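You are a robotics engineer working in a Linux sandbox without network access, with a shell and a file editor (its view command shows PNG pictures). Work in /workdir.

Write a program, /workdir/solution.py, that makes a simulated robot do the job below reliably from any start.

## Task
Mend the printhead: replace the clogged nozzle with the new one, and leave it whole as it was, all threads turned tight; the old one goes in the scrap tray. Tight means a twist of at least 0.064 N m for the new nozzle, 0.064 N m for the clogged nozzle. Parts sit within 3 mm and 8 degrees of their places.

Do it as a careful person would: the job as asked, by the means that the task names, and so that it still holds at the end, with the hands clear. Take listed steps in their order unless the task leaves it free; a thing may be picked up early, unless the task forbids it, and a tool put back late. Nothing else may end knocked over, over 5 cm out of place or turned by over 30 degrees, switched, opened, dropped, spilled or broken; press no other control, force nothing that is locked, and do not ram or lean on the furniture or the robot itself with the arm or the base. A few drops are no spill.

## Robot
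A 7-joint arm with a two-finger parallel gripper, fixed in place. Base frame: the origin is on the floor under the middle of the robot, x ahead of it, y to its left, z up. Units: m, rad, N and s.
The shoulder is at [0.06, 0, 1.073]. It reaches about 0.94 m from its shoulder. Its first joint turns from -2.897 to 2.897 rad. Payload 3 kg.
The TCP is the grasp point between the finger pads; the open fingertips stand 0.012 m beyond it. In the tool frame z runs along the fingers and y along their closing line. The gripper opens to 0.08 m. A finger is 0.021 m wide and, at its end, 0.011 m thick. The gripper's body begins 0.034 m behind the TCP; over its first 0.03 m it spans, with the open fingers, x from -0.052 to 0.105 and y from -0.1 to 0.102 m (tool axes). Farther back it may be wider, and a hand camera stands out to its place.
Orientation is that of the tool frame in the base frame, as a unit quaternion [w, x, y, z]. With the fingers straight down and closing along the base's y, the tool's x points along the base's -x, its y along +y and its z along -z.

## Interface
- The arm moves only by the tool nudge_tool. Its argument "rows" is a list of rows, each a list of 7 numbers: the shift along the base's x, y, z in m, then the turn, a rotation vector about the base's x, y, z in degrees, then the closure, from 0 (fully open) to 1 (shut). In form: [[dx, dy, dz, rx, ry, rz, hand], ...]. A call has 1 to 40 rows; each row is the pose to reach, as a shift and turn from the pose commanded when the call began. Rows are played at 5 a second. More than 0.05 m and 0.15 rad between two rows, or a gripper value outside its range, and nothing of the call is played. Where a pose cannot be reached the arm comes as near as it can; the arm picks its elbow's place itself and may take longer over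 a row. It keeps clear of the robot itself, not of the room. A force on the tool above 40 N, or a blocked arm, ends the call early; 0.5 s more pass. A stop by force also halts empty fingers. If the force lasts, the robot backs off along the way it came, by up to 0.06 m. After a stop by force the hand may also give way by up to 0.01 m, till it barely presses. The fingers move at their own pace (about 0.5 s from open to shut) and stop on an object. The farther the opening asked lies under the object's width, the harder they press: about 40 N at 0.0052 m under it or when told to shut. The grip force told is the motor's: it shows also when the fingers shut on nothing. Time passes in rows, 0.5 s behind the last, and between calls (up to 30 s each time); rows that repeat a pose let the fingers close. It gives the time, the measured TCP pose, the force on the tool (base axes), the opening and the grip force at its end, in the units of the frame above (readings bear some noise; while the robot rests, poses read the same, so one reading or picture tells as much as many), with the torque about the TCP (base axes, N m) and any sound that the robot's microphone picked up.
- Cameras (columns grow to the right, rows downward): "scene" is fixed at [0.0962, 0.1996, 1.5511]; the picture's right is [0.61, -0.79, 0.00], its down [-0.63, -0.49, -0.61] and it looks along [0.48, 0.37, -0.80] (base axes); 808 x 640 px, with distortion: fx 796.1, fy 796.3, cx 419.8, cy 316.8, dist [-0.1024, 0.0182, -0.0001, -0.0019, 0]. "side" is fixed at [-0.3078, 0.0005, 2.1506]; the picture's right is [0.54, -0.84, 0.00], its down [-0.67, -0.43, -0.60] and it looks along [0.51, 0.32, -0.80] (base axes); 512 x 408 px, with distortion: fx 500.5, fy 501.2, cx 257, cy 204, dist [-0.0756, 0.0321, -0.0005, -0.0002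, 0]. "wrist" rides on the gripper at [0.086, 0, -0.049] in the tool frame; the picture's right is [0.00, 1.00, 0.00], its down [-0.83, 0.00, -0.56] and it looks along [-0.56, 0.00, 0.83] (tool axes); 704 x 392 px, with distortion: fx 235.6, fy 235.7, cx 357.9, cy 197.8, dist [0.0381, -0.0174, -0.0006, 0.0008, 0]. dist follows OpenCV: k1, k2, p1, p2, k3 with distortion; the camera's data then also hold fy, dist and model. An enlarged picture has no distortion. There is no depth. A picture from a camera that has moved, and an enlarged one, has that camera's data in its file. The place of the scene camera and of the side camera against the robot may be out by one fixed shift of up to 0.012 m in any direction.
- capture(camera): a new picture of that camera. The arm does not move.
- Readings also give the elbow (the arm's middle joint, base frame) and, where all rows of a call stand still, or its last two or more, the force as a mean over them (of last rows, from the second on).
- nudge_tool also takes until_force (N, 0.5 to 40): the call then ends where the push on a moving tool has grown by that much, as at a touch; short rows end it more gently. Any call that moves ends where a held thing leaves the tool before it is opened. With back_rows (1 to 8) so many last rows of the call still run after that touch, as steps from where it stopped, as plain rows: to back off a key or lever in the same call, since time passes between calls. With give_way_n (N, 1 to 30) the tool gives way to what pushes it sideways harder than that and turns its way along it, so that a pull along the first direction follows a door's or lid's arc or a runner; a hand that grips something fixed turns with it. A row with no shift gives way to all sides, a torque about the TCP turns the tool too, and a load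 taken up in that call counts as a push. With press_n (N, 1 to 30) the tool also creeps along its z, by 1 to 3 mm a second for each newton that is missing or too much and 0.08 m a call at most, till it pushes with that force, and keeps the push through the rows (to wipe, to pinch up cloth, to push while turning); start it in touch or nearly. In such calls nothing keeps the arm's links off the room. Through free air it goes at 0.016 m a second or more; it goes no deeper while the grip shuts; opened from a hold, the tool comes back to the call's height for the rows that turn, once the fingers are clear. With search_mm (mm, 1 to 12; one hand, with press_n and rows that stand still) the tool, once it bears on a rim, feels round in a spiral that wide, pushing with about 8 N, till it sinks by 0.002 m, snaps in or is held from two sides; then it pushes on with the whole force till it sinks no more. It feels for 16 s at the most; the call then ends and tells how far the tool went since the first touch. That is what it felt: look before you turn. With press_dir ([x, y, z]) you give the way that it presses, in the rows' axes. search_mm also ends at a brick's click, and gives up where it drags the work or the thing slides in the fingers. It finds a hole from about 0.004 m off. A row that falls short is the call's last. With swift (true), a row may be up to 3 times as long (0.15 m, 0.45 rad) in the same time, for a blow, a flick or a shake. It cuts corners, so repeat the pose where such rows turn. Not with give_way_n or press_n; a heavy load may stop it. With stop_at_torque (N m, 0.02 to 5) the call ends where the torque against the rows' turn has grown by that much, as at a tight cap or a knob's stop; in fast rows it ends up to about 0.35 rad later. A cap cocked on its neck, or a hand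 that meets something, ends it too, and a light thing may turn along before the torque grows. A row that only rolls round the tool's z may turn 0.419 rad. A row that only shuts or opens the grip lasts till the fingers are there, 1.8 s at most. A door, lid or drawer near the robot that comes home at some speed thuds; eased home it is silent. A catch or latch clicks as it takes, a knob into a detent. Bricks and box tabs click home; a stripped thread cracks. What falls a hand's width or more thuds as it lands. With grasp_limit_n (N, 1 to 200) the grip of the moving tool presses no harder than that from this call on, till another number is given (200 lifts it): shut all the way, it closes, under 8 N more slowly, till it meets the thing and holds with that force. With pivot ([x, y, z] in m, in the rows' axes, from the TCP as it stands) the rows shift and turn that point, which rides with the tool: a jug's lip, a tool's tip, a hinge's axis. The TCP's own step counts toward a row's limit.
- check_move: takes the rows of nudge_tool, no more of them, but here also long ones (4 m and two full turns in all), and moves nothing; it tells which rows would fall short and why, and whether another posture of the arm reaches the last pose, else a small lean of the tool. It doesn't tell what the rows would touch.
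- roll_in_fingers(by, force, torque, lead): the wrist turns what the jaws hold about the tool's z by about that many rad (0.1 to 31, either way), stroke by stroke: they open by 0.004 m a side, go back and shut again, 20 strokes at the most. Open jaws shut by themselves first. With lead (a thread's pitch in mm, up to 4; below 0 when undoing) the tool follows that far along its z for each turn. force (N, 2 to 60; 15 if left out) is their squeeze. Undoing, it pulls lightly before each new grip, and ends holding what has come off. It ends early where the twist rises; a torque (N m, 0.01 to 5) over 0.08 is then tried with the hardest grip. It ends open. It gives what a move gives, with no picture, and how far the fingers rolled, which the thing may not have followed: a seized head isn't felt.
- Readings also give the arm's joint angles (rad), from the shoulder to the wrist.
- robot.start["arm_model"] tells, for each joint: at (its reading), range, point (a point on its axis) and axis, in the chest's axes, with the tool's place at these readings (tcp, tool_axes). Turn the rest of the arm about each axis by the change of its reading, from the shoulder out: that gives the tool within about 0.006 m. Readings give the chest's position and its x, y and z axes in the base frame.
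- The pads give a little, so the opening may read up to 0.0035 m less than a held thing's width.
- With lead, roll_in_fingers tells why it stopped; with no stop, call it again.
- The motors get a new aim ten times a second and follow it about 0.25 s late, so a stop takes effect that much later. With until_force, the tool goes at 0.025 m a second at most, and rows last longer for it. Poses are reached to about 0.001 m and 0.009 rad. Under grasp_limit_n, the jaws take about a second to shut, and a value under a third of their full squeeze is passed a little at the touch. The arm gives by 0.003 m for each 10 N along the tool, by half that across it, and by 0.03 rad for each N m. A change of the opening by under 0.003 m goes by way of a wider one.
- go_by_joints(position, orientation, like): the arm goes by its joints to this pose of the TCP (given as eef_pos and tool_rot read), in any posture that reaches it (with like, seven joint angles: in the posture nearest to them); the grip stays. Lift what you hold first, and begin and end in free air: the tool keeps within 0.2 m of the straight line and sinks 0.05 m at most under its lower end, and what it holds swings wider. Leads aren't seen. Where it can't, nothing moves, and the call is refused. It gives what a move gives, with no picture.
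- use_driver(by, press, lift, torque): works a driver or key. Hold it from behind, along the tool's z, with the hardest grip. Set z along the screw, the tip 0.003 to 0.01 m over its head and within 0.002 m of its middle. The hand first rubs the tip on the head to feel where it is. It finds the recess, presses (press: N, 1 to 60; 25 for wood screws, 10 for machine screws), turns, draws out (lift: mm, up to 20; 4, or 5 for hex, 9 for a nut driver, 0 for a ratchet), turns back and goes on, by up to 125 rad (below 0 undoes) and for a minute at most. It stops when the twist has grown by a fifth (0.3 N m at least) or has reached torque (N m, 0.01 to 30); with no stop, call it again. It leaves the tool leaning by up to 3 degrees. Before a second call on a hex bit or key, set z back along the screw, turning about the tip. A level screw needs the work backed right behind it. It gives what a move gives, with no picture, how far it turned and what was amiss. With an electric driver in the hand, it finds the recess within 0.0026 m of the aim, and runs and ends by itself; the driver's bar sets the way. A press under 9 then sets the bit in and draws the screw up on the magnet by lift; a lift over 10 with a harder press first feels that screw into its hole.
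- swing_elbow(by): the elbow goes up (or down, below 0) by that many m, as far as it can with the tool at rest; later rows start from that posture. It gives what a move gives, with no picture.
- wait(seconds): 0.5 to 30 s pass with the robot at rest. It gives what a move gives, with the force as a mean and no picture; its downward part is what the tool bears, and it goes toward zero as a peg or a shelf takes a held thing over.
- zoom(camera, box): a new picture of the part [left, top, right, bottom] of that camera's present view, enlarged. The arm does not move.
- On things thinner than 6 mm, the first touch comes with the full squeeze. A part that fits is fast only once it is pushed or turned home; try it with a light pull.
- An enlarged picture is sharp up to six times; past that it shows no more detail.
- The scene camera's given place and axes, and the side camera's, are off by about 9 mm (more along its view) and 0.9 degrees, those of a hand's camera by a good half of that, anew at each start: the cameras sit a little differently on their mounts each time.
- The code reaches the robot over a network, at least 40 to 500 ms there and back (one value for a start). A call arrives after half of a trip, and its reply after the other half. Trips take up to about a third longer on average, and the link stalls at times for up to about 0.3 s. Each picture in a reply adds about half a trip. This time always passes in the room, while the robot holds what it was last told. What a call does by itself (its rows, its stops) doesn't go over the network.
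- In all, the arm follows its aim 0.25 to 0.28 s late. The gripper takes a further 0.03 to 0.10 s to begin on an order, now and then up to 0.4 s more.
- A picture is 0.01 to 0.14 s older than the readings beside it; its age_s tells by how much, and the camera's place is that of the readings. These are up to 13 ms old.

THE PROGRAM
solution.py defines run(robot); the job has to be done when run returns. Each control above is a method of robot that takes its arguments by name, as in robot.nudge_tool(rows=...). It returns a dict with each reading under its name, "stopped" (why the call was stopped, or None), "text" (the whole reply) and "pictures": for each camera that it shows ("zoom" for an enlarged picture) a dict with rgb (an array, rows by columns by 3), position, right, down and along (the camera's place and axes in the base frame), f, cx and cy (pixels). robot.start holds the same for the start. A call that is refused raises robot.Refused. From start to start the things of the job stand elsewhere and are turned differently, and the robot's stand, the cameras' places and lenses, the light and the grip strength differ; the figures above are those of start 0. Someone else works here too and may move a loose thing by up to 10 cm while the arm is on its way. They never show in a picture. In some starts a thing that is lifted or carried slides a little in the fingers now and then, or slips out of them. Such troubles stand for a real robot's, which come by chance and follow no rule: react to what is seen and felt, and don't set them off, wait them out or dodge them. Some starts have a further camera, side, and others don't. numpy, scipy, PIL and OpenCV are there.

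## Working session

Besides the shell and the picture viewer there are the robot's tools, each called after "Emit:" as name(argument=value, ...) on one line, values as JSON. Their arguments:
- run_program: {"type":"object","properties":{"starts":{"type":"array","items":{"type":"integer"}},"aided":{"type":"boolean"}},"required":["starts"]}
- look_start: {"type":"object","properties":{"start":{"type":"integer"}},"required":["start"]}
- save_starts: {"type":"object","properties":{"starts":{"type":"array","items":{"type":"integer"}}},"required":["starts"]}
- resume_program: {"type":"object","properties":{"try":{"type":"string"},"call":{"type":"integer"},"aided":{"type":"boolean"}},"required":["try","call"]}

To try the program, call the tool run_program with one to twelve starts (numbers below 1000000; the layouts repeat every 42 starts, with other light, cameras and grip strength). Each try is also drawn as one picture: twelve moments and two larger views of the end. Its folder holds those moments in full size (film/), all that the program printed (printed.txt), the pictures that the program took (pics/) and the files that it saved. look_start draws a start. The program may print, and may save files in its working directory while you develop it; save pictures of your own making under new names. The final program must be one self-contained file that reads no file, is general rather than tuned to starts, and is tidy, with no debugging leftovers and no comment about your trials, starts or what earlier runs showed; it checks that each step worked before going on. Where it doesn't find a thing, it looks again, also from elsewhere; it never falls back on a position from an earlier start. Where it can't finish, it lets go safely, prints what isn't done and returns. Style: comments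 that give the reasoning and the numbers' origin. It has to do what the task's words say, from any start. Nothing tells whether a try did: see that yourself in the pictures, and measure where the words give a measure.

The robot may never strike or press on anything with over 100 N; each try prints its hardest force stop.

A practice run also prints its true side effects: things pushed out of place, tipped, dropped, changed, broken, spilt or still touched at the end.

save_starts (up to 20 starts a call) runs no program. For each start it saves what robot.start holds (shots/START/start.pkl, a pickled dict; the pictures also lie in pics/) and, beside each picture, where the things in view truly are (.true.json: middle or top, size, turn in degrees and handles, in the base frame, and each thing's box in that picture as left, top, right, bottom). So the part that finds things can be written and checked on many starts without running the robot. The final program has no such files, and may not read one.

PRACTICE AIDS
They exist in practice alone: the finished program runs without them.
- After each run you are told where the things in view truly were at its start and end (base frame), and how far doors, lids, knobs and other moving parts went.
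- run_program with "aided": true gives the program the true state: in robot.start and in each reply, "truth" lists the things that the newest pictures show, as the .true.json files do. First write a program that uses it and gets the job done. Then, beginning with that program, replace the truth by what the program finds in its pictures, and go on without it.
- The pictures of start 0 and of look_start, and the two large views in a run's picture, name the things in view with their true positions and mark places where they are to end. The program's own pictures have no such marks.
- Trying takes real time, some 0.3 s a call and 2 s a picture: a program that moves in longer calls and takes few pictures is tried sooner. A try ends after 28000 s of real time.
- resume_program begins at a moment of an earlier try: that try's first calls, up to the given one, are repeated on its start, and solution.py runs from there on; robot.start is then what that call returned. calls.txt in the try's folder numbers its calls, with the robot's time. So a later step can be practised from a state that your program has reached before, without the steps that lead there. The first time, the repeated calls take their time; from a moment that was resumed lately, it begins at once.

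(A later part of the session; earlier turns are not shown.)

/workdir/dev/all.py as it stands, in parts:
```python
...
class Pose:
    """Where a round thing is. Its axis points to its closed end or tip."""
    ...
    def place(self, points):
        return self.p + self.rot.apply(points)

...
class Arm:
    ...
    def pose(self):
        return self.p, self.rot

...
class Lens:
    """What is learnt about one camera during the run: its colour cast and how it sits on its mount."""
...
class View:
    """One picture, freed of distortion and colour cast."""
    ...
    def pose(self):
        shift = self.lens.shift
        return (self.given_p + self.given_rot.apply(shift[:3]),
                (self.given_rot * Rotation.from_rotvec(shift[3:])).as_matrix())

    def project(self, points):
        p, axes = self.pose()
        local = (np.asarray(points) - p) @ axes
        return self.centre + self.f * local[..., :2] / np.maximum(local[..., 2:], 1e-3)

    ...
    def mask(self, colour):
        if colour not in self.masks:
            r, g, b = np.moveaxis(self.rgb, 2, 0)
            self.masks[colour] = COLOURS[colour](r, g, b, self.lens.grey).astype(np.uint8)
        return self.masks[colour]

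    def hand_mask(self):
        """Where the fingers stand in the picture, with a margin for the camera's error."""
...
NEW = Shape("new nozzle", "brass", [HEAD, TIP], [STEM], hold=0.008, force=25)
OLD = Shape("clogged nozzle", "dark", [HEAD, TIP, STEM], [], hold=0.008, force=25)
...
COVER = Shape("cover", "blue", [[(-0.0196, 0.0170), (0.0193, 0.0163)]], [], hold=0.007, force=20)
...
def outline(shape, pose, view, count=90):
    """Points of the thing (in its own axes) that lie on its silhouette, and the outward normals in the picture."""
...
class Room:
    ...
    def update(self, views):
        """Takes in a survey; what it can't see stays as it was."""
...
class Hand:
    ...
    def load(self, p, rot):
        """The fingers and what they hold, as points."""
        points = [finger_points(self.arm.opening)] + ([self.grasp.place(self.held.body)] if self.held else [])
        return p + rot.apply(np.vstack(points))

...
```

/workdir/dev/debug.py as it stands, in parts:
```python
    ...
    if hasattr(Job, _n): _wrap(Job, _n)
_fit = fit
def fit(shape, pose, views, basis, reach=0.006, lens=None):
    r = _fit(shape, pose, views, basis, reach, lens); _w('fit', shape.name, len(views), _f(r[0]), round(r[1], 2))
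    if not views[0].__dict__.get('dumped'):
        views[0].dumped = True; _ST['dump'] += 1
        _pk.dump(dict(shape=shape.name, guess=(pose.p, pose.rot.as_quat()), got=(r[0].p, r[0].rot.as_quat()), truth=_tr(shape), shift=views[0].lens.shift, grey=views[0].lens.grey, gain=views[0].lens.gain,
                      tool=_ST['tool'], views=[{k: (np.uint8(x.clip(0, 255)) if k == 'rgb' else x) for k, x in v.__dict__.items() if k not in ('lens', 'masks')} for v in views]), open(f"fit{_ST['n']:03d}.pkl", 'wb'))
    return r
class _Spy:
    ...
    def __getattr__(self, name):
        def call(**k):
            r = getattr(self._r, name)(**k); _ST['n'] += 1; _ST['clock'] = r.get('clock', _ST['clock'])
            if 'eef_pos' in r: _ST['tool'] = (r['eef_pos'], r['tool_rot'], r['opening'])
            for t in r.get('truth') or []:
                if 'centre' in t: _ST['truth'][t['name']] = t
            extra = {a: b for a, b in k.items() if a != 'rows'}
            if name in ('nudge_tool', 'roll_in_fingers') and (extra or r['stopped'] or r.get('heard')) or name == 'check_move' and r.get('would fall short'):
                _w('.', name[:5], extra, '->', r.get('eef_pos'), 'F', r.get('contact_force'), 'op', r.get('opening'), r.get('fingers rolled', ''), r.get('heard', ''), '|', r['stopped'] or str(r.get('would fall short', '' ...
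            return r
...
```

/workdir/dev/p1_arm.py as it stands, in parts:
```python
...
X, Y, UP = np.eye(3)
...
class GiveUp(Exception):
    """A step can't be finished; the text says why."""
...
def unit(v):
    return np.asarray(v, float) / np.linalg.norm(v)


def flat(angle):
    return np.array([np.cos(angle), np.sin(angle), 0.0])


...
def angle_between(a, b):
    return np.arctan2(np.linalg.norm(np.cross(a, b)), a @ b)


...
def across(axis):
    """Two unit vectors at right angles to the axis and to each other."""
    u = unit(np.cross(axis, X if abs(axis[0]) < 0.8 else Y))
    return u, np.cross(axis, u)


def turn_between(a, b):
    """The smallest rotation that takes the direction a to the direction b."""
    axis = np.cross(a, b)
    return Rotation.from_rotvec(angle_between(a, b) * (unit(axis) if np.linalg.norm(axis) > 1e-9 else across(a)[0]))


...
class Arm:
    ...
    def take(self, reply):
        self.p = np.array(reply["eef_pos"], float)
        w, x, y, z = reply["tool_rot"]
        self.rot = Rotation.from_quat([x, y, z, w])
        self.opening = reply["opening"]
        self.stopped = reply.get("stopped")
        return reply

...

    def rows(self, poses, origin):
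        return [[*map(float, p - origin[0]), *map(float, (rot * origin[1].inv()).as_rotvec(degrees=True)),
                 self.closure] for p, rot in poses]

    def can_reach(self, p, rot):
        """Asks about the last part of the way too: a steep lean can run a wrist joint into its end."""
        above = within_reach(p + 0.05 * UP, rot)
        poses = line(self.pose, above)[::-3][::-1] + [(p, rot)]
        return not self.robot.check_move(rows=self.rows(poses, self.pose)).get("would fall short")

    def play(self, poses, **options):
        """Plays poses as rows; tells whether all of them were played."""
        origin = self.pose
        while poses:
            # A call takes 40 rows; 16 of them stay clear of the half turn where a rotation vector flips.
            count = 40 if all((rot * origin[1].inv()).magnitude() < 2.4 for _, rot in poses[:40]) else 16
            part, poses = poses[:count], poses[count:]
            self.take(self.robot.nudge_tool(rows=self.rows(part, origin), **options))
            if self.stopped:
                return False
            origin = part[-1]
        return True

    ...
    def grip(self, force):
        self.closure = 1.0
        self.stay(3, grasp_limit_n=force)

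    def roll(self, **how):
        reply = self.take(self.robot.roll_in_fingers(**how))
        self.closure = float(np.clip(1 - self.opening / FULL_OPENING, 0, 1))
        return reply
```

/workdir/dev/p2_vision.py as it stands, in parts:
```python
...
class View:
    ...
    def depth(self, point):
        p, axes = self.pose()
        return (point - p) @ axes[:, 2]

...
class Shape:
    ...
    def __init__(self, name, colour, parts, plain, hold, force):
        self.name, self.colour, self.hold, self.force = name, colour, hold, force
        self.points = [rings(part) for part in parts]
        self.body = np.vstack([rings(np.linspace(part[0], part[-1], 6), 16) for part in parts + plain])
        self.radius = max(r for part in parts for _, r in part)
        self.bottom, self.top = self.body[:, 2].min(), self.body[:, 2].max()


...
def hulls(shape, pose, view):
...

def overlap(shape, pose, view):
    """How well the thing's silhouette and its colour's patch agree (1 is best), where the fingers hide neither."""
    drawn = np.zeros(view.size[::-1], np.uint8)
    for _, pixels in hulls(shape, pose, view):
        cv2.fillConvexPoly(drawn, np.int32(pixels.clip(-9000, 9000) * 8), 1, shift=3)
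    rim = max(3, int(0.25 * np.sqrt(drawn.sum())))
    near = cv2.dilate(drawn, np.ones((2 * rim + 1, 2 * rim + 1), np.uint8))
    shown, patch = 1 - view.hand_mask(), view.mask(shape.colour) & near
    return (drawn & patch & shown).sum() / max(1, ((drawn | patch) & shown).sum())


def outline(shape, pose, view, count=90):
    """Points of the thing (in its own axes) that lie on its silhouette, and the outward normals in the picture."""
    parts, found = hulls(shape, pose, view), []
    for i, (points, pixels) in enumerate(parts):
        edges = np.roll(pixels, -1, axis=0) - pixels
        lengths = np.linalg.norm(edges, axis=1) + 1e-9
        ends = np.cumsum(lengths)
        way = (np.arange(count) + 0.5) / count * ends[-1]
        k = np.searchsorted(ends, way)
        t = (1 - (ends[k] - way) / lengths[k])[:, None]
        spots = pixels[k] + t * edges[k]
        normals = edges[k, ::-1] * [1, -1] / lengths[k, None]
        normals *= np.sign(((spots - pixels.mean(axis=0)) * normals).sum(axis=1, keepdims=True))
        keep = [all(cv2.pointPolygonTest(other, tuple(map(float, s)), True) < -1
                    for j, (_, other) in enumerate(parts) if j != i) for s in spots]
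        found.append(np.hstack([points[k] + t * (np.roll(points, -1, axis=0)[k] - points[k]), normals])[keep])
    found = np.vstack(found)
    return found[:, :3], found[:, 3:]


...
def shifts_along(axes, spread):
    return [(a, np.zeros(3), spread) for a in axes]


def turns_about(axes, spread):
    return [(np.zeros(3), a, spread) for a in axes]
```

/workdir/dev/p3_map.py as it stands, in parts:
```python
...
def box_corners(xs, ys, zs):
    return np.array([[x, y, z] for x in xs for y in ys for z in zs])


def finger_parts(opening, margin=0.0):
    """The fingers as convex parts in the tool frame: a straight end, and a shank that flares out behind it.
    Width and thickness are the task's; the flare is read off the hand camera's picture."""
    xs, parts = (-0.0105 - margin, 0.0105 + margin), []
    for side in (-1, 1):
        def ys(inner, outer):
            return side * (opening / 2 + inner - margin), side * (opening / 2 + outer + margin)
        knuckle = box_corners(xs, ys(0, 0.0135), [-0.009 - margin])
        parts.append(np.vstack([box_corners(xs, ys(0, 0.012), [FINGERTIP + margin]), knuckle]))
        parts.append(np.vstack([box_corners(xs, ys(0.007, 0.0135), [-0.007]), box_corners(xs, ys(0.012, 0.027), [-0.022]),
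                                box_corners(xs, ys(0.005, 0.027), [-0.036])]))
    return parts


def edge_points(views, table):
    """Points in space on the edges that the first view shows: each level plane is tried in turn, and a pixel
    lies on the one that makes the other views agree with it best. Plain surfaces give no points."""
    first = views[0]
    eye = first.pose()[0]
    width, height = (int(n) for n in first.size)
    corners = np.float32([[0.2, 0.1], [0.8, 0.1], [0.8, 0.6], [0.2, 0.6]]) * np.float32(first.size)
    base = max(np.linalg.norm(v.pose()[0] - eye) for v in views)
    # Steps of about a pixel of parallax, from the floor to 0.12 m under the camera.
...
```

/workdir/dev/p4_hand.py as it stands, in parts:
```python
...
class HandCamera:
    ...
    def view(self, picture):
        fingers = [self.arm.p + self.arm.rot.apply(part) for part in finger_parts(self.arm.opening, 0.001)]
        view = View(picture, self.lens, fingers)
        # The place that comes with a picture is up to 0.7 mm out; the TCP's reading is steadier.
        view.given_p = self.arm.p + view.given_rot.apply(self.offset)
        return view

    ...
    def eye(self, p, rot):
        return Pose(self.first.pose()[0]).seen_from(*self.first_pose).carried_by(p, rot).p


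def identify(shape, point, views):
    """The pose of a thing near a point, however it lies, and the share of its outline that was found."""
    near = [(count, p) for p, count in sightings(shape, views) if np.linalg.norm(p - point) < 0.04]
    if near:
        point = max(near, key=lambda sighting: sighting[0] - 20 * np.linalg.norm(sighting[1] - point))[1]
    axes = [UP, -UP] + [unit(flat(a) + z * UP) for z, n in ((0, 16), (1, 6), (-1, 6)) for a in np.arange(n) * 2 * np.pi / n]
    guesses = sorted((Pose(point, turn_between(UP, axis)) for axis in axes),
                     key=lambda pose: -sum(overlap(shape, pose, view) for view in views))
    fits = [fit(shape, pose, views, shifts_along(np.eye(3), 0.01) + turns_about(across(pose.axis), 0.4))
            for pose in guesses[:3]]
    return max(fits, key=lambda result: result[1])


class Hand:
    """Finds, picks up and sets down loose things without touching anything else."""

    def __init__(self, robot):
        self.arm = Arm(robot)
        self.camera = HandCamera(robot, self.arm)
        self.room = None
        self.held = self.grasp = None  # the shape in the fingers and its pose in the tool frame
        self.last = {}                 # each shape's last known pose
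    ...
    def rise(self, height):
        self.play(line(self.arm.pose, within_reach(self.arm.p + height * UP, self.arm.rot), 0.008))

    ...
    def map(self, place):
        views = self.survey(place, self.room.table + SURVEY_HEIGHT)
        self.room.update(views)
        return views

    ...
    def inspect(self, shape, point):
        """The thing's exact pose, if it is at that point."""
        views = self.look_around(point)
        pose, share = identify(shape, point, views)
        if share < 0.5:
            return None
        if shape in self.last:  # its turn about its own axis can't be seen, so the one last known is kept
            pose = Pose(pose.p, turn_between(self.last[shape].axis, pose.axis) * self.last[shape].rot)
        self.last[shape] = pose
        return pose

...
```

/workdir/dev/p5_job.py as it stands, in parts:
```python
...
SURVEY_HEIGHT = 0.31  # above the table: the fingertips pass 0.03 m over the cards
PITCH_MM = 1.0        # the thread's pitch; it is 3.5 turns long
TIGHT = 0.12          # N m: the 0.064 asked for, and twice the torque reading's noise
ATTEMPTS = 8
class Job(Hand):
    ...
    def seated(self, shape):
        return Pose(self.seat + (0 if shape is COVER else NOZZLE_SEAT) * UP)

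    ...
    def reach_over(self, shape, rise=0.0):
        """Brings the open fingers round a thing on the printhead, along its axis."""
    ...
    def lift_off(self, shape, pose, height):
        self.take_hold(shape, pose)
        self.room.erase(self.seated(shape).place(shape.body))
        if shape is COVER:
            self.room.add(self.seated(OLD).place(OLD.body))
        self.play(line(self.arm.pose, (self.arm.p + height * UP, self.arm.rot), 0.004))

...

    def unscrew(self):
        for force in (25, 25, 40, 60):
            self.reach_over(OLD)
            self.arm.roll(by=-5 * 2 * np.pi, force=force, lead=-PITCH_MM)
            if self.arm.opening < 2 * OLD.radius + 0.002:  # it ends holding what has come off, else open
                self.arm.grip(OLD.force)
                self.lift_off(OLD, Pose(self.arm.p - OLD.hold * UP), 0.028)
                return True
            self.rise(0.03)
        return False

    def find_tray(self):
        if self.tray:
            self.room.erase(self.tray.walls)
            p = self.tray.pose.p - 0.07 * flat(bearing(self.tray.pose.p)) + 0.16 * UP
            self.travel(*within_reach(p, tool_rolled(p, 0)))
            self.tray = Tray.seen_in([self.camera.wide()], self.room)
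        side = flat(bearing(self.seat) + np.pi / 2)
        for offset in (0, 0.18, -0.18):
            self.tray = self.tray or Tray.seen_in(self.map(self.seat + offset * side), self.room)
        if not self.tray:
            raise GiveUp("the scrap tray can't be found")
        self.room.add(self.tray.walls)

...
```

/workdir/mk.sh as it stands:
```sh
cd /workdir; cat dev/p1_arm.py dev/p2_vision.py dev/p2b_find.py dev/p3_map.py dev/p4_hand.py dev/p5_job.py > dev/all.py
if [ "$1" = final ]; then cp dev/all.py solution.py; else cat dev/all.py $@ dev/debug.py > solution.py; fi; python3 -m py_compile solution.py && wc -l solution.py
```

```bash
cd /workdir; wc -l dev/p*.py; grep -v '> choose\|> survey\|< survey' runs/015_start0/log.txt | cut -c1-210 | head -150
```

```text
  208 dev/p1_arm.py
  246 dev/p2_vision.py
   46 dev/p2b_find.py
  205 dev/p3_map.py
  328 dev/p4_hand.py
  281 dev/p5_job.py
 1314 total
  0     0  > find_printhead
  9    11   > calibrate [485.8 554.  812.9] [4]
 21    39    fit cover 6 P([480.2 556.1 818.1] ax[0. 0. 1.]) 0.85
 21    39  > take_cover_off
 21    39   > reach_over cover 0.0000
 22    39    < choose ([480.2 556.1 825.1], z[ 0.  0. -1.]x[-0.6 -0.8  0. ])
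 27    50    > lower [480.2 556.1 825.1] z[ 0.  0. -1.]x[-0.6 -0.8  0. ]
 28    52     . nudge {'until_force': 3.5} -> [0.4811, 0.5563, 0.8252] F [0.7, 0.0, 1.4] op 0.052   | 
 28    52    < lower 0.0001
 32    58   . nudge {'grasp_limit_n': 20} -> [0.4807, 0.5563, 0.8248] F [0.1, -0.5, -0.2] op 0.0321   | 
 32    58   > take_hold cover P([480.2 556.1 818.1] ax[0. 0. 1.])
 32    58   grasp P([0.4 0.  6.7] ax[ 0.005 -0.002 -1.   ]) tilt 0.3 world P([480.4 555.9 818.1] ax[0. 0. 1.]) ([0.48, 0.556, 0.818], 'tilt', 0, 'yaw', 0.0)
 33    61   . nudge {} -> [0.4807, 0.5564, 0.8748] F [-0.5, 0.2, 0.2] op 0.0321  pop | 
 33    61   > park
 34    61    < choose ([636.6 505.4 766.4], z[-0. -0. -1.]x[-0.77 -0.64  0.01])
 35    66    > regard
 36    66     fit cover 1 P([636.2 504.9 812.7] ax[-0.015 -0.019  1.   ]) 0.54
 36    66    grasp P([-0.6 -0.   7.4] ax[ 0.02  -0.002 -1.   ]) tilt 1.1 world P([636.2 504.9 812.7] ax[-0.015 -0.019  1.   ]) ([0.636, 0.504, 0.814], 'tilt', 1, 'yaw', -12.0)
 36    66    > set_down [635.9 504.8 767.1] z[-0.01 -0.01 -1.  ]x[-0.77 -0.64  0.02]
 36    66     > lower [635.9 504.8 765.1] z[-0.01 -0.01 -1.  ]x[-0.77 -0.64  0.02] 2.5000
 37    70      . nudge {'until_force': 2.5} -> [0.6362, 0.5047, 0.7669] F [-0.3, 0.3, 0.3] op 0.0321   | stopped in row 11: the force on the tool changed by as much as was asked; the commanded pose now lies on 
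 37    70     < lower 0.0018
 39    74  < take_cover_off True
 39    74  > unscrew
 39    74   > reach_over clogged nozzle
 40    74    < choose ([480.2 556.1 834.1], z[ 0.  0. -1.]x[-0.6 -0.8  0. ])
 45    82    > lower [480.2 556.1 834.1] z[ 0.  0. -1.]x[-0.6 -0.8  0. ]
 46    84     . nudge {'until_force': 3.5} -> [0.4804, 0.5578, 0.8346] F [-0.1, 0.7, 0.5] op 0.0334   | 
 46    84    < lower 0.0005
 50   152   . roll_ {'by': -31.41592653589793, 'force': 25, 'lead': -1.0} -> [0.4802, 0.5556, 0.8371] F [-0.1, -0.1, 1.1] op 0.0246 -16.406  | 
 51   154   > reach_over clogged nozzle
 52   154     . check {} -> None F None op None   | row 9, 10, 11 (row 9: joint 7 at its end (1 is at the shoulder); short by 0.001 m and 2.42
 53   154     . check {} -> None F None op None   | row 9, 10, 11 (row 9: joint 7 at its end (1 is at the shoulder); short by 0.001 m and 2.70
 54   154     . check {} -> None F None op None   | row 9, 10, 11, 12 (row 9: joint 7 at its end (1 is at the shoulder); short by 0.001 m and 
 55   154     . check {} -> None F None op None   | row 9, 10 (row 9: joint 7 at its end (1 is at the shoulder); short by 0.001 m and 2.583 ra
 56   154     . check {} -> None F None op None   | row 9, 10, 11, 12, 13 (row 9: joint 7 at its end (1 is at the shoulder); short by 0.001 m 
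 57   154    < choose ([480.2 556.1 834.1], z[ 0.  0. -1.]x[ 0.14 -0.99  0.  ])
 63   167    > lower [480.2 556.1 834.1] z[ 0.  0. -1.]x[ 0.14 -0.99  0.  ]
 64   169     . nudge {'until_force': 3.5} -> [0.4795, 0.5554, 0.8346] F [0.0, -0.2, -0.1] op 0.0335   | 
 64   169    < lower 0.0005
 68   181   . roll_ {'by': -31.41592653589793, 'force': 25, 'lead': -1.0} -> [0.4805, 0.5545, 0.8403] F [0.2, 0.6, 0.3] op 0.0145 -2.967  | it has come off its thread and is still held
 69   183   . nudge {'grasp_limit_n': 25} -> [0.4805, 0.5545, 0.8401] F [-0.5, -0.3, -0.3] op 0.0145   | 
 69   183   > take_hold clogged nozzle P([480.5 554.5 832.1] ax[0. 0. 1.])
 69   183   grasp P([-0.  0.  8.] ax[ 0.001 -0.001 -1.   ]) tilt 0.1 world P([480.5 554.5 832.1] ax[-0.  0.  1.]) ([0.481, 0.556, 0.83], 'tilt', 0, 'yaw', 34.0)
 70   185  < unscrew True
 70   185  > scrap_old
 70   185   > find_tray
 73   193   > regard
 74   193    fit clogged nozzle 1 P([320.8 467.2 896.4] ax[-0.002 -0.018  1.   ]) 0.45
 74   193   grasp P([1.  0.  4.1] ax[ 0.018 -0.001 -1.   ]) tilt 1.0 world P([320.8 467.2 896.4] ax[-0.002 -0.018  1.   ]) ([0.321, 0.466, 0.89], 'tilt', 0, 'yaw', -173.0)
 75   193   < choose ([360.3 538.9 771.8], z[ 0.1   0.49 -0.87]x[-0.17 -0.85 -0.5 ])
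 77   198   > set_down [360.3 538.9 771.8] z[ 0.1   0.49 -0.87]x[-0.17 -0.85 -0.5 ]
 77   198    > lower [360.3 538.9 769.8] z[ 0.1   0.49 -0.87]x[-0.17 -0.85 -0.5 ] 2.5000
 78   202     . nudge {'until_force': 2.5} -> [0.3612, 0.5407, 0.7722] F [-0.1, 0.5, 1.0] op 0.0145   | stopped in row 12: the force on the tool changed by as much as was asked; the commanded pose now lies on t
 78   202    < lower 0.0024
 80   206  < scrap_old False
 80   206  > scrap_old
 80   206   > find clogged nozzle
 90   218    > inspect clogged nozzle [357.1 519.9 743.2]
 96   244     fit clogged nozzle 3 P([356.6 520.8 750.1] ax[ 0.355  0.686 -0.635]) 0.23
 96   244     fit clogged nozzle 3 P([356.2 522.1 748.4] ax[-0.015 -0.162  0.987]) 0.34
 96   244     fit clogged nozzle 3 P([356.3 520.  751.2] ax[-0.397 -0.865  0.308]) 0.28
 96   244    truth ([0.357, 0.526, 0.752], 'tilt', 90, 'yaw', 167.0)
 96   244    > inspect clogged nozzle [314.1 564.  744.7]
100   256     fit clogged nozzle 2 P([319.5 565.8 748. ] ax[-0.647 -0.731  0.215]) 0.08
100   256     fit clogged nozzle 2 P([318.2 564.2 750.3] ax[ 0.335  0.735 -0.59 ]) 0.12
100   256     fit clogged nozzle 2 P([314.4 563.4 743.9] ax[ 0.477 -0.585  0.656]) 0.0
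100   256    truth ([0.357, 0.526, 0.752], 'tilt', 90, 'yaw', 167.0)
100   256    > inspect clogged nozzle [363.9 488.6 734.6]
106   270     fit clogged nozzle 3 P([356.4 520.2 750.5] ax[-0.261 -0.962 -0.077]) 0.44
106   270     fit clogged nozzle 3 P([356.6 520.3 749.8] ax[ 0.094 -0.313 -0.945]) 0.22
106   270     fit clogged nozzle 3 P([356.4 520.3 750.4] ax[-0.261 -0.962 -0.075]) 0.47
106   270    truth ([0.357, 0.526, 0.752], 'tilt', 90, 'yaw', 167.0)
115   283    > inspect clogged nozzle [357.  517.8 745.6]
121   301     fit clogged nozzle 3 P([357.2 522.8 746.6] ax[-0.066 -0.094  0.993]) 0.33
121   301     fit clogged nozzle 3 P([356.5 520.9 750.5] ax[ 0.368  0.742 -0.56 ]) 0.28
121   301     fit clogged nozzle 3 P([356.6 520.1 749.9] ax[-0.259 -0.965  0.05 ]) 0.53
121   301    < inspect P([356.6 520.1 749.9] ax[-0.259 -0.965  0.05 ])
121   301    truth ([0.357, 0.526, 0.752], 'tilt', 90, 'yaw', 167.0)
121   301   < find P([356.6 520.1 749.9] ax[-0.259 -0.965  0.05 ])
121   301   > find_tray
123   310  < scrap_old True
123   310  > insert_new
123   310   > fetch new nozzle
123   310    > find new nozzle
133   323     > inspect new nozzle [528.7 480.8 761.7]
139   344      fit new nozzle 3 P([529.  483.4 765.6] ax[-0.013  0.005 -1.   ]) 0.76
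139   344      fit new nozzle 3 P([529.  483.3 765.6] ax[-0.001 -0.016  1.   ]) 0.75
139   344      fit new nozzle 3 P([530.4 483.4 764.2] ax[-0.848  0.163  0.504]) 0.38
139   344     < inspect P([529.  483.4 765.6] ax[-0.013  0.005 -1.   ])
139   344     truth ([0.529, 0.484, 0.76], 'tilt', 0, 'yaw', -152.0)
139   344    < find P([529.  483.4 765.6] ax[-0.013  0.005 -1.   ])
139   344    > pick new nozzle P([529.  483.4 765.6] ax[-0.013  0.005 -1.   ])
140   344     < choose ([528.3 480.7 773.1], z[ 0.09  0.33 -0.94]x[-0.24 -0.91 -0.34])
146   360     fit new nozzle 1 P([529.  485.1 765.6] ax[-0.013  0.005 -1.   ]) 0.7
147   364     > lower [528.3 480.7 773.1] z[ 0.09  0.33 -0.94]x[-0.24 -0.91 -0.34]
148   366      . nudge {'until_force': 3.5} -> [0.529, 0.4805, 0.7728] F [0.4, -0.3, 0.5] op 0.0336   | 
148   366     < lower -0.0003
152   372     . nudge {'grasp_limit_n': 25} -> [0.528, 0.4807, 0.7739] F [0.9, -0.5, -0.2] op 0.0144   | 
152   372     > take_hold new nozzle P([529.  483.4 765.6] ax[-0.013  0.005 -1.   ])
152   372     grasp P([ 0.2 -0.   8.8] ax[0.346 0.014 0.938]) tilt 159.8 world P([528.7 483.4 765.6] ax[-0.013  0.005 -1.   ]) ([0.529, 0.483, 0.761], 'tilt', 0, 'yaw', -151.0)
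153   374    > regard
154   374     fit new nozzle 1 P([528.  481.  815.1] ax[ 0.072  0.314 -0.947]) 0.12
154   374    grasp P([ 0.2 -0.   8.8] ax[0.346 0.014 0.938]) tilt 159.8 world P([528.4 482.7 814.9] ax[-0.013  0.005 -1.   ]) ([0.529, 0.483, 0.807], 'tilt', 1, 'yaw', -150.0)
154   374    > park
155   374     < choose ([477.4 437.5 757.1], z[-0.6   0.22 -0.77]x[-0.72  0.26  0.64])
156   386     > regard
157   386      fit new nozzle 1 P([472.1 440.7 807.3] ax[-0.622  0.243 -0.745]) 0.14
157   386     grasp P([ 0.2 -0.   8.8] ax[0.346 0.014 0.938]) tilt 159.8 world P([473.  440.4 806.9] ax[-0.812  0.311 -0.494]) ([0.467, 0.443, 0.802], 'tilt', 59, 'yaw', 98.0)
157   386     > set_down [477.4 437.5 757.1] z[-0.6   0.22 -0.77]x[-0.72  0.26  0.64]
157   386      > lower [477.4 437.5 755.1] z[-0.6   0.22 -0.77]x[-0.72  0.26  0.64] 2.5000
158   390       . nudge {'until_force': 2.5} -> [0.4764, 0.4368, 0.7634] F [0.0, -0.2, -0.1] op 0.0144   | stopped in row 12: the force on the tool changed by as much as was asked; the commanded pose now lies o
158   390      < lower 0.0083
158   390     ! set_down Setback('something is in the way of the new nozzle')
158   390    ! park Setback('something is in the way of the new nozzle')
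158   390   ! fetch Setback('something is in the way of the new nozzle')
158   390  ! insert_new Setback('something is in the way of the new nozzle')
159   393  . nudge {'until_force': 15} -> [0.477, 0.4375, 0.8033] F [-0.3, 0.8, -0.7] op 0.0144   | 
159   393  > insert_new
159   393   > fetch new nozzle
159   393    > park
160   393     < choose ([477.4 437.5 757.1], z[-0.6   0.22 -0.77]x[-0.72  0.26  0.64])
161   400     > regard
162   400      fit new nozzle 1 P([471.2 438.1 805.9] ax[-0.529  0.209 -0.823]) 0.15
162   400     grasp P([ 0.2 -0.   8.8] ax[0.346 0.014 0.938]) tilt 159.8 world P([471.2 438.1 805.1] ax[-0.807  0.314 -0.5  ]) ([0.464, 0.441, 0.802], 'tilt', 68, 'yaw', 90.0)
162   400     > set_down [477.4 437.5 757.1] z[-0.6   0.22 -0.77]x[-0.72  0.26  0.64]
162   400      > lower [477.4 437.5 755.1] z[-0.6   0.22 -0.77]x[-0.72  0.26  0.64] 2.5000
163   404       . nudge {'until_force': 2.5} -> [0.4771, 0.4382, 0.759] F [-0.4, 0.1, 0.6] op 0.0144   | stopped in row 12: the force on the tool changed by as much as was asked; the commanded pose now lies on 
163   404      < lower 0.0039
165   408   < fetch False
165   408  < insert_new False
165   408  > insert_new
165   408   > on_printhead new nozzle
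170   424    fit new nozzle 2 P([480.2 556.1 826.1] ax[0. 0. 1.]) 0.0
170   424   > fetch new nozzle
170   424    > find new nozzle
180   438     > inspect new nozzle [472.1 437.1 745.6]
186   455      fit new nozzle 3 P([471.  440.9 747.1] ax[ 0.937 -0.35   0.015]) 0.82
186   455      fit new nozzle 3 P([471.4 440.3 748.5] ax[ 0.779 -0.127 -0.615]) 0.5
186   455      fit new nozzle 3 P([471.  441.1 746.5] ax[-0.375 -0.139  0.917]) 0.36
186   455     < inspect P([471.  440.9 747.1] ax[ 0.937 -0.35   0.015])
186   455     truth ([0.466, 0.442, 0.748], 'tilt', 90, 'yaw', 70.0)
186   455    < find P([471.  440.9 747.1] ax[ 0.937 -0.35   0.015])
186   455    > pick new nozzle P([471.  440.9 747.1] ax[ 0.937 -0.35   0.015])
186   455     ! choose Setback('no pose of the hand has room there')
186   455    ! pick Setback('no pose of the hand has room there')
186   455   ! fetch Setback('no pose of the hand has room there')
186   455  ! insert_new Setback('no pose of the hand has room there')
188   461  . nudge {'until_force': 15} -> [0.4713, 0.4366, 0.8952] F [0.0, -1.7, -0.5] op 0.0794   | 
188   461  > insert_new
```

```bash
cd /workdir; cat > dev/fv.py <<'E'
exec(open('/workdir/dev/all.py').read())
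import pickle,sys,time
np.set_printoptions(suppress=True,precision=4,linewidth=180)
SH={s.name:s for s in (NEW,OLD,COVER)}
def ld(f):
    d=pickle.load(open(f,'rb')); lens=Lens(); lens.shift,lens.grey,lens.gain=d['shift'],d['grey'],d['gain']
    V=[]
    for x in d['views']:
        v=View.__new__(View); v.__dict__.update(x); v.rgb=v.rgb.astype(np.float32); v.lens=lens; v.masks={}; V.append(v)
    P=lambda k:Pose(d[k][0],Rotation.from_quat(d[k][1]))
    return SH[d['shape']],P('guess'),P('got'),V,d
def draw(shape,pose,v,w=420,mask=True,gain=1.5):
    im=np.uint8((v.rgb*gain).clip(0,255))[...,::-1].copy()
    if mask: cv2.drawContours(im,cv2.findContours(v.mask(shape.colour),1,1)[0],-1,(255,255,0),1)
    cv2.drawContours(im,cv2.findContours(v.hand_mask(),1,1)[0],-1,(255,0,255),1)
    if pose is not None:
        for q in v.project(pose.place(outline(shape,pose,v)[0])): cv2.circle(im,(int(round(q[0])),int(round(q[1]))),1,(0,255,0),-1)
    im=im[:,352-210:352+210]
    return cv2.resize(im,(w,int(w*390/420)),interpolation=cv2.INTER_AREA)
def sheet(ims,cols=4,out='/workdir/c.png'):
    ims=ims+[ims[0]*0]*(-len(ims)%cols); cv2.imwrite(out,np.vstack([np.hstack(ims[i:i+cols]) for i in range(0,len(ims),cols)]))
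if __name__=='__main__' and len(sys.argv)>2:
    ims=[]
    for n in sys.argv[2:]:
        s,g,p,V,d=ld(f'/workdir/runs/{sys.argv[1]}/fit{int(n):03d}.pkl'); ims+=[draw(s,p,v) for v in V]
    sheet(ims)
E
python3 dev/fv.py 015_start0 96 36 139 74 186 154; python3 - <<'E'
import pickle
d=pickle.load(open('/workdir/shots/0/start.pkl','rb'))
m=d['arm_model']; print(m if not isinstance(m,dict) else {k:(v if k!='joints' else [(j['at'],j['range']) for j in v]) for k,v in m.items()})
E
grep -m1 'stopped in row' runs/015_start0/log.txt | cut -d'|' -f2
```

```text
{'at': [0.30456, -0.33807, 0.01361, 2.48587, 0.00541, 0.99379, 0.31503], 'range': [[-2.86234, 2.86234], [-1.72788, 1.72788], [-2.86234, 2.86234], [0.10472, 3.03687], [-2.86234, 2.86234], [-0.57596, 3.12414], [-3.64774, 2.07694]], 'point': [[0.06, 0.0, 0.0], [0.06, 0.0, 0.0], [-0.04, -0.0314, 0.2981], [0.0339, -0.007, 0.3255], [0.3826, 0.1069, 0.1851], [0.3826, 0.1069, 0.1851], [0.4663, 0.1341, 0.0781]], 'axis': [[0.0, 0.0, 1.0], [-0.2999, 0.954, 0.0], [-0.3164, -0.0995, 0.9434], [-0.3121, 0.9501, -0.0045], [0.797, 0.2592, -0.5455], [-0.3093, 0.951, 0.0], [0.0001, 0.0, -1.0]], 'slides': [False, False, False, False, False, False, False], 'tcp': [0.4663, 0.1341, -0.0219], 'tool_axes': [[-1.0, 0.0005, -0.0001], [0.0005, 1.0, 0.0], [0.0001, 0.0, -1.0]]}
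 stopped in row 11: the force on the tool changed by as much as was asked; the commanded pose now lies on the row's line, as far along as the tool got
```

View /workdir/c.png

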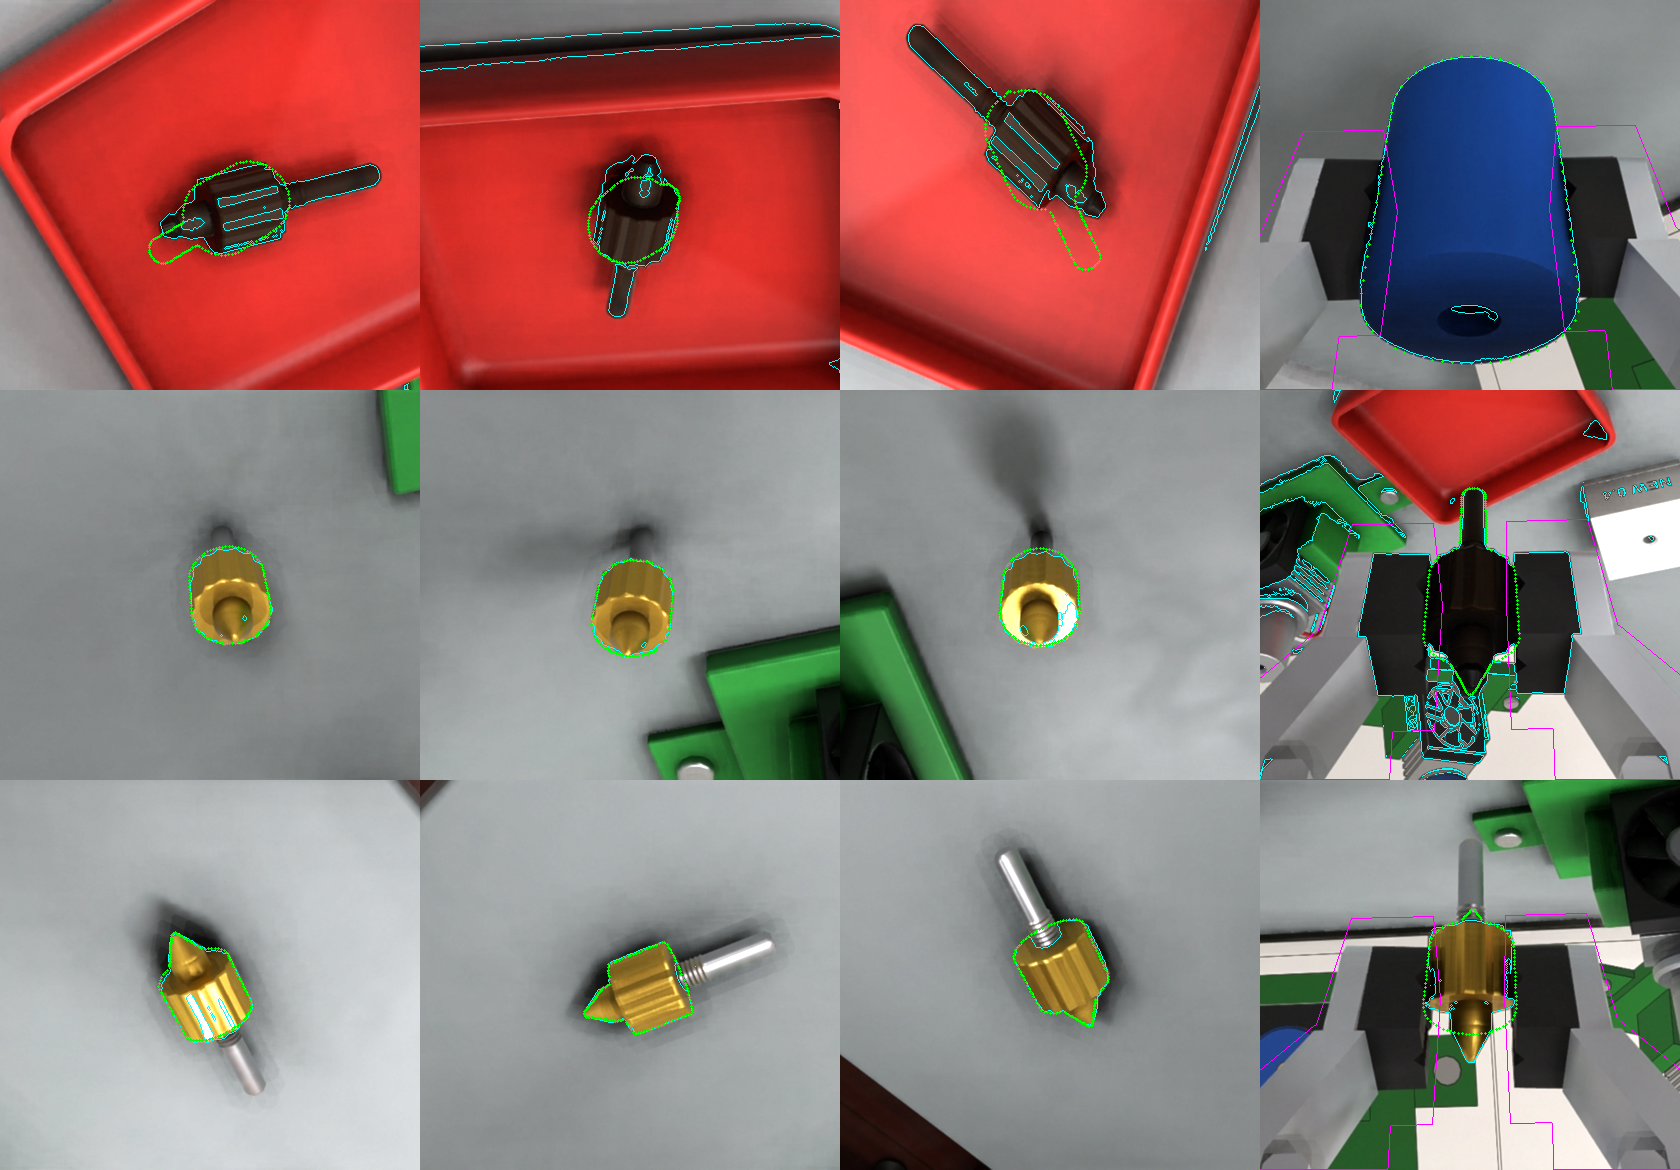

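```bash
cd /workdir; python3 - <<'E'
def sub(f,a,b,n=1):
    s=open(f).read(); assert a in s,(f,a); open(f,'w').write(s.replace(a,b))
def cut(f,a,b,new):
    s=open(f).read(); i=s.index(a); j=s.index(b,i); open(f,'w').write(s[:i]+new+s[j:])
open('dev/ed.py','w').write('''def sub(f,a,b):
    f='/workdir/dev/'+f; s=open(f).read(); assert a in s,(f,a); open(f,'w').write(s.replace(a,b))
def cut(f,a,b,new):
    f='/workdir/dev/'+f; s=open(f).read(); i=s.index(a); j=s.index(b,i) if b else len(s); open(f,'w').write(s[:i]+new+s[j:])
''')
exec(open('dev/ed.py').read())
cut('p1_arm.py','    def rows(self','    def can_reach','''    def rows(self, poses, origin):
        rows, before = [], np.zeros(3)
        for p, rot in poses:
            turn = (rot * origin[1].inv()).as_rotvec(degrees=True)
            if turn @ before < -90 ** 2:  # past a half turn, a rotation vector flips
                turn -= 360 * unit(turn)
            rows.append([*map(float, p - origin[0]), *map(float, turn), self.closure])
            before = turn
        return rows

''')
cut('p1_arm.py','            # A call takes 40 rows','            self.take(self.robot.nudge','''            part, poses = poses[:40], poses[40:]
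''')
cut('p2_vision.py','def overlap(','def outline','''def overlap(shape, pose, view):
    """How well the thing's silhouette and its colour around it agree (1 is best), where the fingers hide neither."""
    drawn, near = np.zeros((2, *view.size[::-1]), np.uint8)
    for _, pixels in hulls(shape, pose, view):
        cv2.fillConvexPoly(drawn, np.int32(pixels.clip(-9000, 9000) * 8), 1, shift=3)
    radius = 1.15 * shape.extent * view.f / max(view.depth(pose.p), 0.02)
    cv2.circle(near, [int(n) for n in view.project(pose.p).clip(-9000, 9000)], int(radius), 1, -1)
    shown, patch = 1 - view.hand_mask(), view.mask(shape.colour) & near
    return np.count_nonzero(drawn & patch & shown) / max(1, np.count_nonzero((drawn | patch) & shown))


''')
sub('p2_vision.py','''        self.bottom, self.top = self.body[:, 2].min(), self.body[:, 2].max()
''','''        self.top = self.body[:, 2].max()
        self.extent = np.linalg.norm(np.vstack(self.points), axis=1).max()
        # The height of the coloured patch's middle, seen from the side.
        areas = [(part[-1][0] - part[0][0]) * (part[0][1] + part[-1][1]) for part in parts]
        self.middle = np.average([(part[0][0] + part[-1][0]) / 2 for part in parts], weights=areas)
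''')
cut('p3_map.py','def finger_parts','def edge_points','''def finger_parts(opening):
    """The fingers as the hand's camera shows them, in the tool frame: pads and flaring shanks, with 1 mm to spare."""
    parts = []
    for side in (-1, 1):
        def slab(half_width, inner, outer, zs):
            return box_corners((-half_width, half_width), side * (opening / 2 + np.array([inner, outer])), zs)
        parts.append(slab(0.0095, -0.0005, 0.0135, (0.0102, -0.0098)))
        parts.append(np.vstack([slab(0.0105, 0.006, 0.0145, [-0.007]), slab(0.0115, 0.011, 0.028, [-0.022]),
                                slab(0.0115, 0.004, 0.028, [-0.036])]))
    return parts


''')
sub('p4_hand.py','finger_parts(self.arm.opening, 0.001)','finger_parts(self.arm.opening)')
cut('p4_hand.py','    axes = [UP, -UP]','class Hand:','''    # Seen from above, a nozzle's outline is the same either way up; but it can't stand on its tip.
    lowest = -1 if shape is COVER else -0.45
    axes = [flat(a) * np.cos(e) + np.sin(e) * UP for e, n in ((90, 1), (45, 8), (15, 16), (0, 24), (-15, 16), (-45, 8), (-90, 1))
            for e in np.radians([e]) for a in np.arange(n) * 2 * np.pi / n]
    guesses = sorted((Pose(point - shape.middle * axis, turn_between(UP, axis)) for axis in axes if axis[2] >= lowest),
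                     key=lambda pose: -sum(overlap(shape, pose, view) for view in views))
    fits = []
    for guess in guesses:
        if len(fits) < 3 and all(angle_between(guess.axis, tried.axis) > 0.6 for tried, _, _ in fits):
            basis = shifts_along(np.eye(3), 0.01) + turns_about(across(guess.axis), 0.4)
            fits.append((guess, *fit(shape, guess, views, basis)))
    return max((result[1:] for result in fits), key=lambda result: result[1] * (result[0].axis[2] >= lowest))


''')
sub('debug.py',"_fit = fit\n","""_choose = Job.choose
def _c(self, *a, **k):
    try: return _choose(self, *a, **k)
    except Setback:
        np.save(f"room{_ST['n']:03d}.npy", self.room.points); raise
Job.choose = _c
_fit = fit
""")
E
sh mk.sh; cat > dev/t_id.py <<'E'
exec(open('/workdir/dev/fv.py').read().split("if __name__")[0])
ims=[]
for n in sys.argv[2:]:
    s,g,p,V,d=ld(f'/workdir/runs/{sys.argv[1]}/fit{int(n):03d}.pkl')
    t=time.time(); q,sh=identify(s,g.p,V); print(n,q.p,q.axis,round(sh,2),[round(overlap(s,q,v),2) for v in V],d['truth'],round(time.time()-t,1))
    ims+=[draw(s,q,v) for v in V]
sheet(ims,6)
E
python3 dev/t_id.py 015_start0 96 100 106 121 139 186
```

```text
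1394 solution.py
96 [0.3567 0.5208 0.7507] [-0.2455 -0.9694  0.0035] 0.53 [np.float64(0.83), np.float64(0.74), np.float64(0.73)] ([0.357, 0.526, 0.752], 'tilt', 90, 'yaw', 167.0) 1.6
100 [0.303  0.556  0.7539] [-0.6424 -0.7609 -0.091 ] 0.07 [np.float64(0.09), np.float64(0.06)] ([0.357, 0.526, 0.752], 'tilt', 90, 'yaw', 167.0) 0.8
106 [0.3564 0.5203 0.7505] [-0.261  -0.9623 -0.0771] 0.47 [np.float64(0.87), np.float64(0.79), np.float64(0.71)] ([0.357, 0.526, 0.752], 'tilt', 90, 'yaw', 167.0) 1.7
121 [0.3568 0.5201 0.7494] [-0.2464 -0.9692  0.0046] 0.54 [np.float64(0.9), np.float64(0.73), np.float64(0.74)] ([0.357, 0.526, 0.752], 'tilt', 90, 'yaw', 167.0) 1.7
139 [0.529  0.4834 0.7656] [-0.0028 -0.0169  0.9999] 0.75 [np.float64(0.94), np.float64(0.95), np.float64(0.84)] ([0.529, 0.484, 0.76], 'tilt', 0, 'yaw', -152.0) 1.4
186 [0.471  0.4409 0.7471] [ 0.9369 -0.3493  0.0146] 0.82 [np.float64(0.88), np.float64(0.94), np.float64(0.88)] ([0.466, 0.442, 0.748], 'tilt', 90, 'yaw', 70.0) 1.4
```

```bash
cd /workdir; python3 - <<'E'
exec(open('dev/ed.py').read())
sub('p4_hand.py','''        if share < 0.5:
            return None''','''        if share < (0.35 if shape is OLD else 0.5):  # the dark one's outline blends with its shadow
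            return None''')
cut('p5_job.py','    def unscrew','    def find_tray','''    def unscrew(self):
        for force in (25, 40, 60):
            self.reach_over(OLD)
            for _ in range(2):  # a call's 20 strokes may not be enough for the thread's 3.5 turns
                self.arm.roll(by=-3 * 2 * np.pi, force=force, lead=-PITCH_MM)
                if self.arm.opening < 2 * OLD.radius + 0.002:  # it ends holding what has come off, else open
                    self.arm.grip(OLD.force)
                    self.lift_off(OLD, Pose(self.seated(OLD).p + THREAD * UP), 0.028)
                    return True
            self.rise(0.03)
        raise GiveUp("the clogged nozzle doesn't come loose")

''')
sub('p5_job.py',"PITCH_MM = 1.0        # the thread's pitch; it is 3.5 turns long\n","PITCH_MM, THREAD = 1.0, 0.0035  # the thread's pitch and its length\n")
sub('debug.py',"r.get('fingers rolled', ''), ","r.get('fingers rolled', ''), r.get('strokes', ''), ")
sub('debug.py',"r['stopped'] or str","str(r['stopped'] or '')[:60] or str")
E
sh mk.sh; cat > lg.sh <<'E'
grep -v '> choose\|> survey\|< survey\|> lower\|> regard\|> take_hold\|> set_down\|> fetch\|< find ' /workdir/runs/$1/log.txt | awk -v a=${2:-0} -v b=${3:-9999} '$1>=a && $1<=b' | sed 's/  */ /g; s/\[ /[/g' | cut -c1-${4:-190}
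E
```

```text
1395 solution.py
```

Emit:
run_program(starts=[0,1], aided=true)

```text
start 0: the program ran to its end; ended at 896 s after 339 calls; force stops 0; side effects: wh sock is still touched; picture: runs/016_start0/film.png
truly, at the start (base frame, m): new nozzle middle [0.529, 0.484, 0.76], turned -152.0 degrees; heater cover middle [0.48, 0.556, 0.818], turned 0.0 degrees; clogged nozzle middle [0.48, 0.556, 0.821], turned 0.0 degrees; scrap tray top [0.357, 0.529, 0.744], turned -175.0 degrees; desk lamp middle [0.68, -0.24, 1.128], turned -70.0 degrees
truly, at the end (base frame, m): new nozzle middle [0.48, 0.556, 0.821], turned 113.0 degrees; heater cover middle [0.467, 0.445, 0.886], turned 131.0 degrees; clogged nozzle middle [0.362, 0.534, 0.752], turned 125.0 degrees; scrap tray top [0.356, 0.529, 0.744], turned -175.0 degrees; scrap tray middle [0.356, 0.529, 0.751], turned -175.0 degrees; nozzle block middle [0.314, 0.629, 0.753], turned -12.0 degrees; leaflet middle [0.585, 0.74, 0.873], turned -9.0 degrees; long finger tip middle [0.169, 0.499, 0.777], turned to 85.0 degrees (shut 0.0, open 95.0); long finger link middle [0.167, 0.524, 0.795], turned to 85.0 degrees (shut 0.0, open 95.0); printed long finger middle [0.167, 0.547, 0.78], turned 0.0 degrees; ring finger tip middle [0.114, 0.548, 0.852], turned to 0.0 degrees (shut 0.0, open 95.0); ring finger link middle [0.119, 0.548, 0.814], turned to 0.0 degrees (shut 0.0, open 95.0); printed ring finger middle [0.121, 0.548, 0.78], turned 0.0 degrees; thumb tip middle [0.075, 0.548, 0.82], turned to 0.0 degrees (shut 0.0, open 95.0); printed thumb middle [0.075, 0.548, 0.78], turned 0.0 degrees; finger holder middle [0.075, 0.556, 0.758], turned 0.0 degrees
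truly, parts that move: long finger link turns from 0 (shut) to 95 (open) degrees: 85 at the start, 85 to 85 on the way, 85 at the end; long finger tip turns from 0 (shut) to 95 (open) degrees: 85 at the start, 85 to 85 on the way, 85 at the end; ring finger tip turns from 0 (shut) to 95 (open) degrees: 0 at the start, 0 to 0 on the way, 0 at the end; ring finger link turns from 0 (shut) to 95 (open) degrees: 0 at the start, 0 to 0 on the way, 0 at the end; thumb tip turns from 0 (shut) to 95 (open) degrees: 0 at the start, 0 to 0 on the way, 0 at the end; index finger tip turns from 0 (shut) to 95 (open) degrees: 0 at the start, 0 to 0 on the way, 0 at the end; index finger link turns from 0 (shut) to 95 (open) degrees: 0 at the start, 0 to 0 on the way, 0 at the end
Trying again: no pose of the hand has room there.
Trying again: no pose of the hand has room there.
Trying again: no pose of the hand has room there.
Trying again: no pose of the hand has room there.
Trying again: no pose of the hand has room there.
Traceback (most recent call last):
  File "solution.py", line 1394, in run
    try: _run(_Spy(robot))
         ~~~~^^^^^^^^^^^^^
  File "solution.py", line 1326, in run
    job.persist(step)
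    ~~~~~~~~~~~^^^^^^
  File "solution.py", line 1076, in persist
    raise GiveUp(f"it did not work in {ATTEMPTS} attempts")
<run_path>.GiveUp: it did not work in 8 attempts

start 1: the program ran to its end; ended at 292 s after 139 calls; force stops 0; side effects: none; picture: runs/016_start1/film.png
truly, at the start (base frame, m): new nozzle middle [0.34, 0.451, 0.76], turned -110.0 degrees; heater cover middle [0.53, 0.456, 0.818], turned 0.0 degrees; clogged nozzle middle [0.53, 0.456, 0.821], turned 0.0 degrees; scrap tray top [0.358, 0.544, 0.744], turned 14.0 degrees
truly, at the end (base frame, m): new nozzle middle [0.34, 0.451, 0.76], turned -110.0 degrees; heater cover middle [0.65, 0.368, 0.76], turned -39.0 degrees; clogged nozzle middle [0.359, 0.549, 0.752], turned 59.0 degrees; scrap tray top [0.358, 0.544, 0.744], turned 14.0 degrees; ring finger tip middle [0.164, 0.448, 0.852], turned to 0.0 degrees (shut 0.0, open 95.0); long finger link middle [0.217, 0.424, 0.795], turned to 85.0 degrees (shut 0.0, open 95.0); ring finger link middle [0.169, 0.448, 0.814], turned to 0.0 degrees (shut 0.0, open 95.0); printed long finger middle [0.217, 0.447, 0.78], turned 0.0 degrees; long finger tip middle [0.219, 0.399, 0.777], turned to 85.0 degrees (shut 0.0, open 95.0); thumb tip middle [0.125, 0.448, 0.82], turned to 0.0 degrees (shut 0.0, open 95.0); index finger tip middle [0.091, 0.448, 0.85], turned to 0.0 degrees (shut 0.0, open 95.0); printed ring finger middle [0.171, 0.448, 0.78], turned 0.0 degrees; nozzle block middle [0.413, 0.434, 0.753], turned 26.0 degrees; printed thumb middle [0.125, 0.448, 0.78], turned 0.0 degrees; index finger link middle [0.083, 0.448, 0.814], turned to 0.0 degrees (shut 0.0, open 95.0); scrap tray middle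 [0.358, 0.544, 0.751], turned 14.0 degrees
truly, parts that move: long finger link turns from 0 (shut) to 95 (open) degrees: 85 at the start, 85 to 85 on the way, 85 at the end; ring finger tip turns from 0 (shut) to 95 (open) degrees: 0 at the start, 0 to 0 on the way, 0 at the end; long finger tip turns from 0 (shut) to 95 (open) degrees: 85 at the start, 85 to 85 on the way, 85 at the end; ring finger link turns from 0 (shut) to 95 (open) degrees: 0 at the start, 0 to 0 on the way, 0 at the end; thumb tip turns from 0 (shut) to 95 (open) degrees: 0 at the start, 0 to 0 on the way, 0 at the end; index finger tip turns from 0 (shut) to 95 (open) degrees: 0 at the start, 0 to 0 on the way, 0 at the end; index finger link turns from 0 (shut) to 95 (open) degrees: 0 at the start, 0 to 0 on the way, 0 at the end
Trying again: there is no room to look from two sides.
Trying again: there is no room to look from two sides.
Trying again: there is no room to look from two sides.
Trying again: there is no room to look from two sides.
Trying again: there is no room to look from two sides.
Trying again: there is no room to look from two sides.
Trying again: there is no room to look from two sides.
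Traceback (most recent call last):
  File "solution.py", line 1394, in run
    try: _run(_Spy(robot))
         ~~~~^^^^^^^^^^^^^
  File "solution.py", line 1326, in run
    job.persist(step)
    ~~~~~~~~~~~^^^^^^
  File "solution.py", line 1076, in persist
    raise GiveUp(f"it did not work in {ATTEMPTS} attempts")
<run_path>.GiveUp: it did not work in 8 attempts
```

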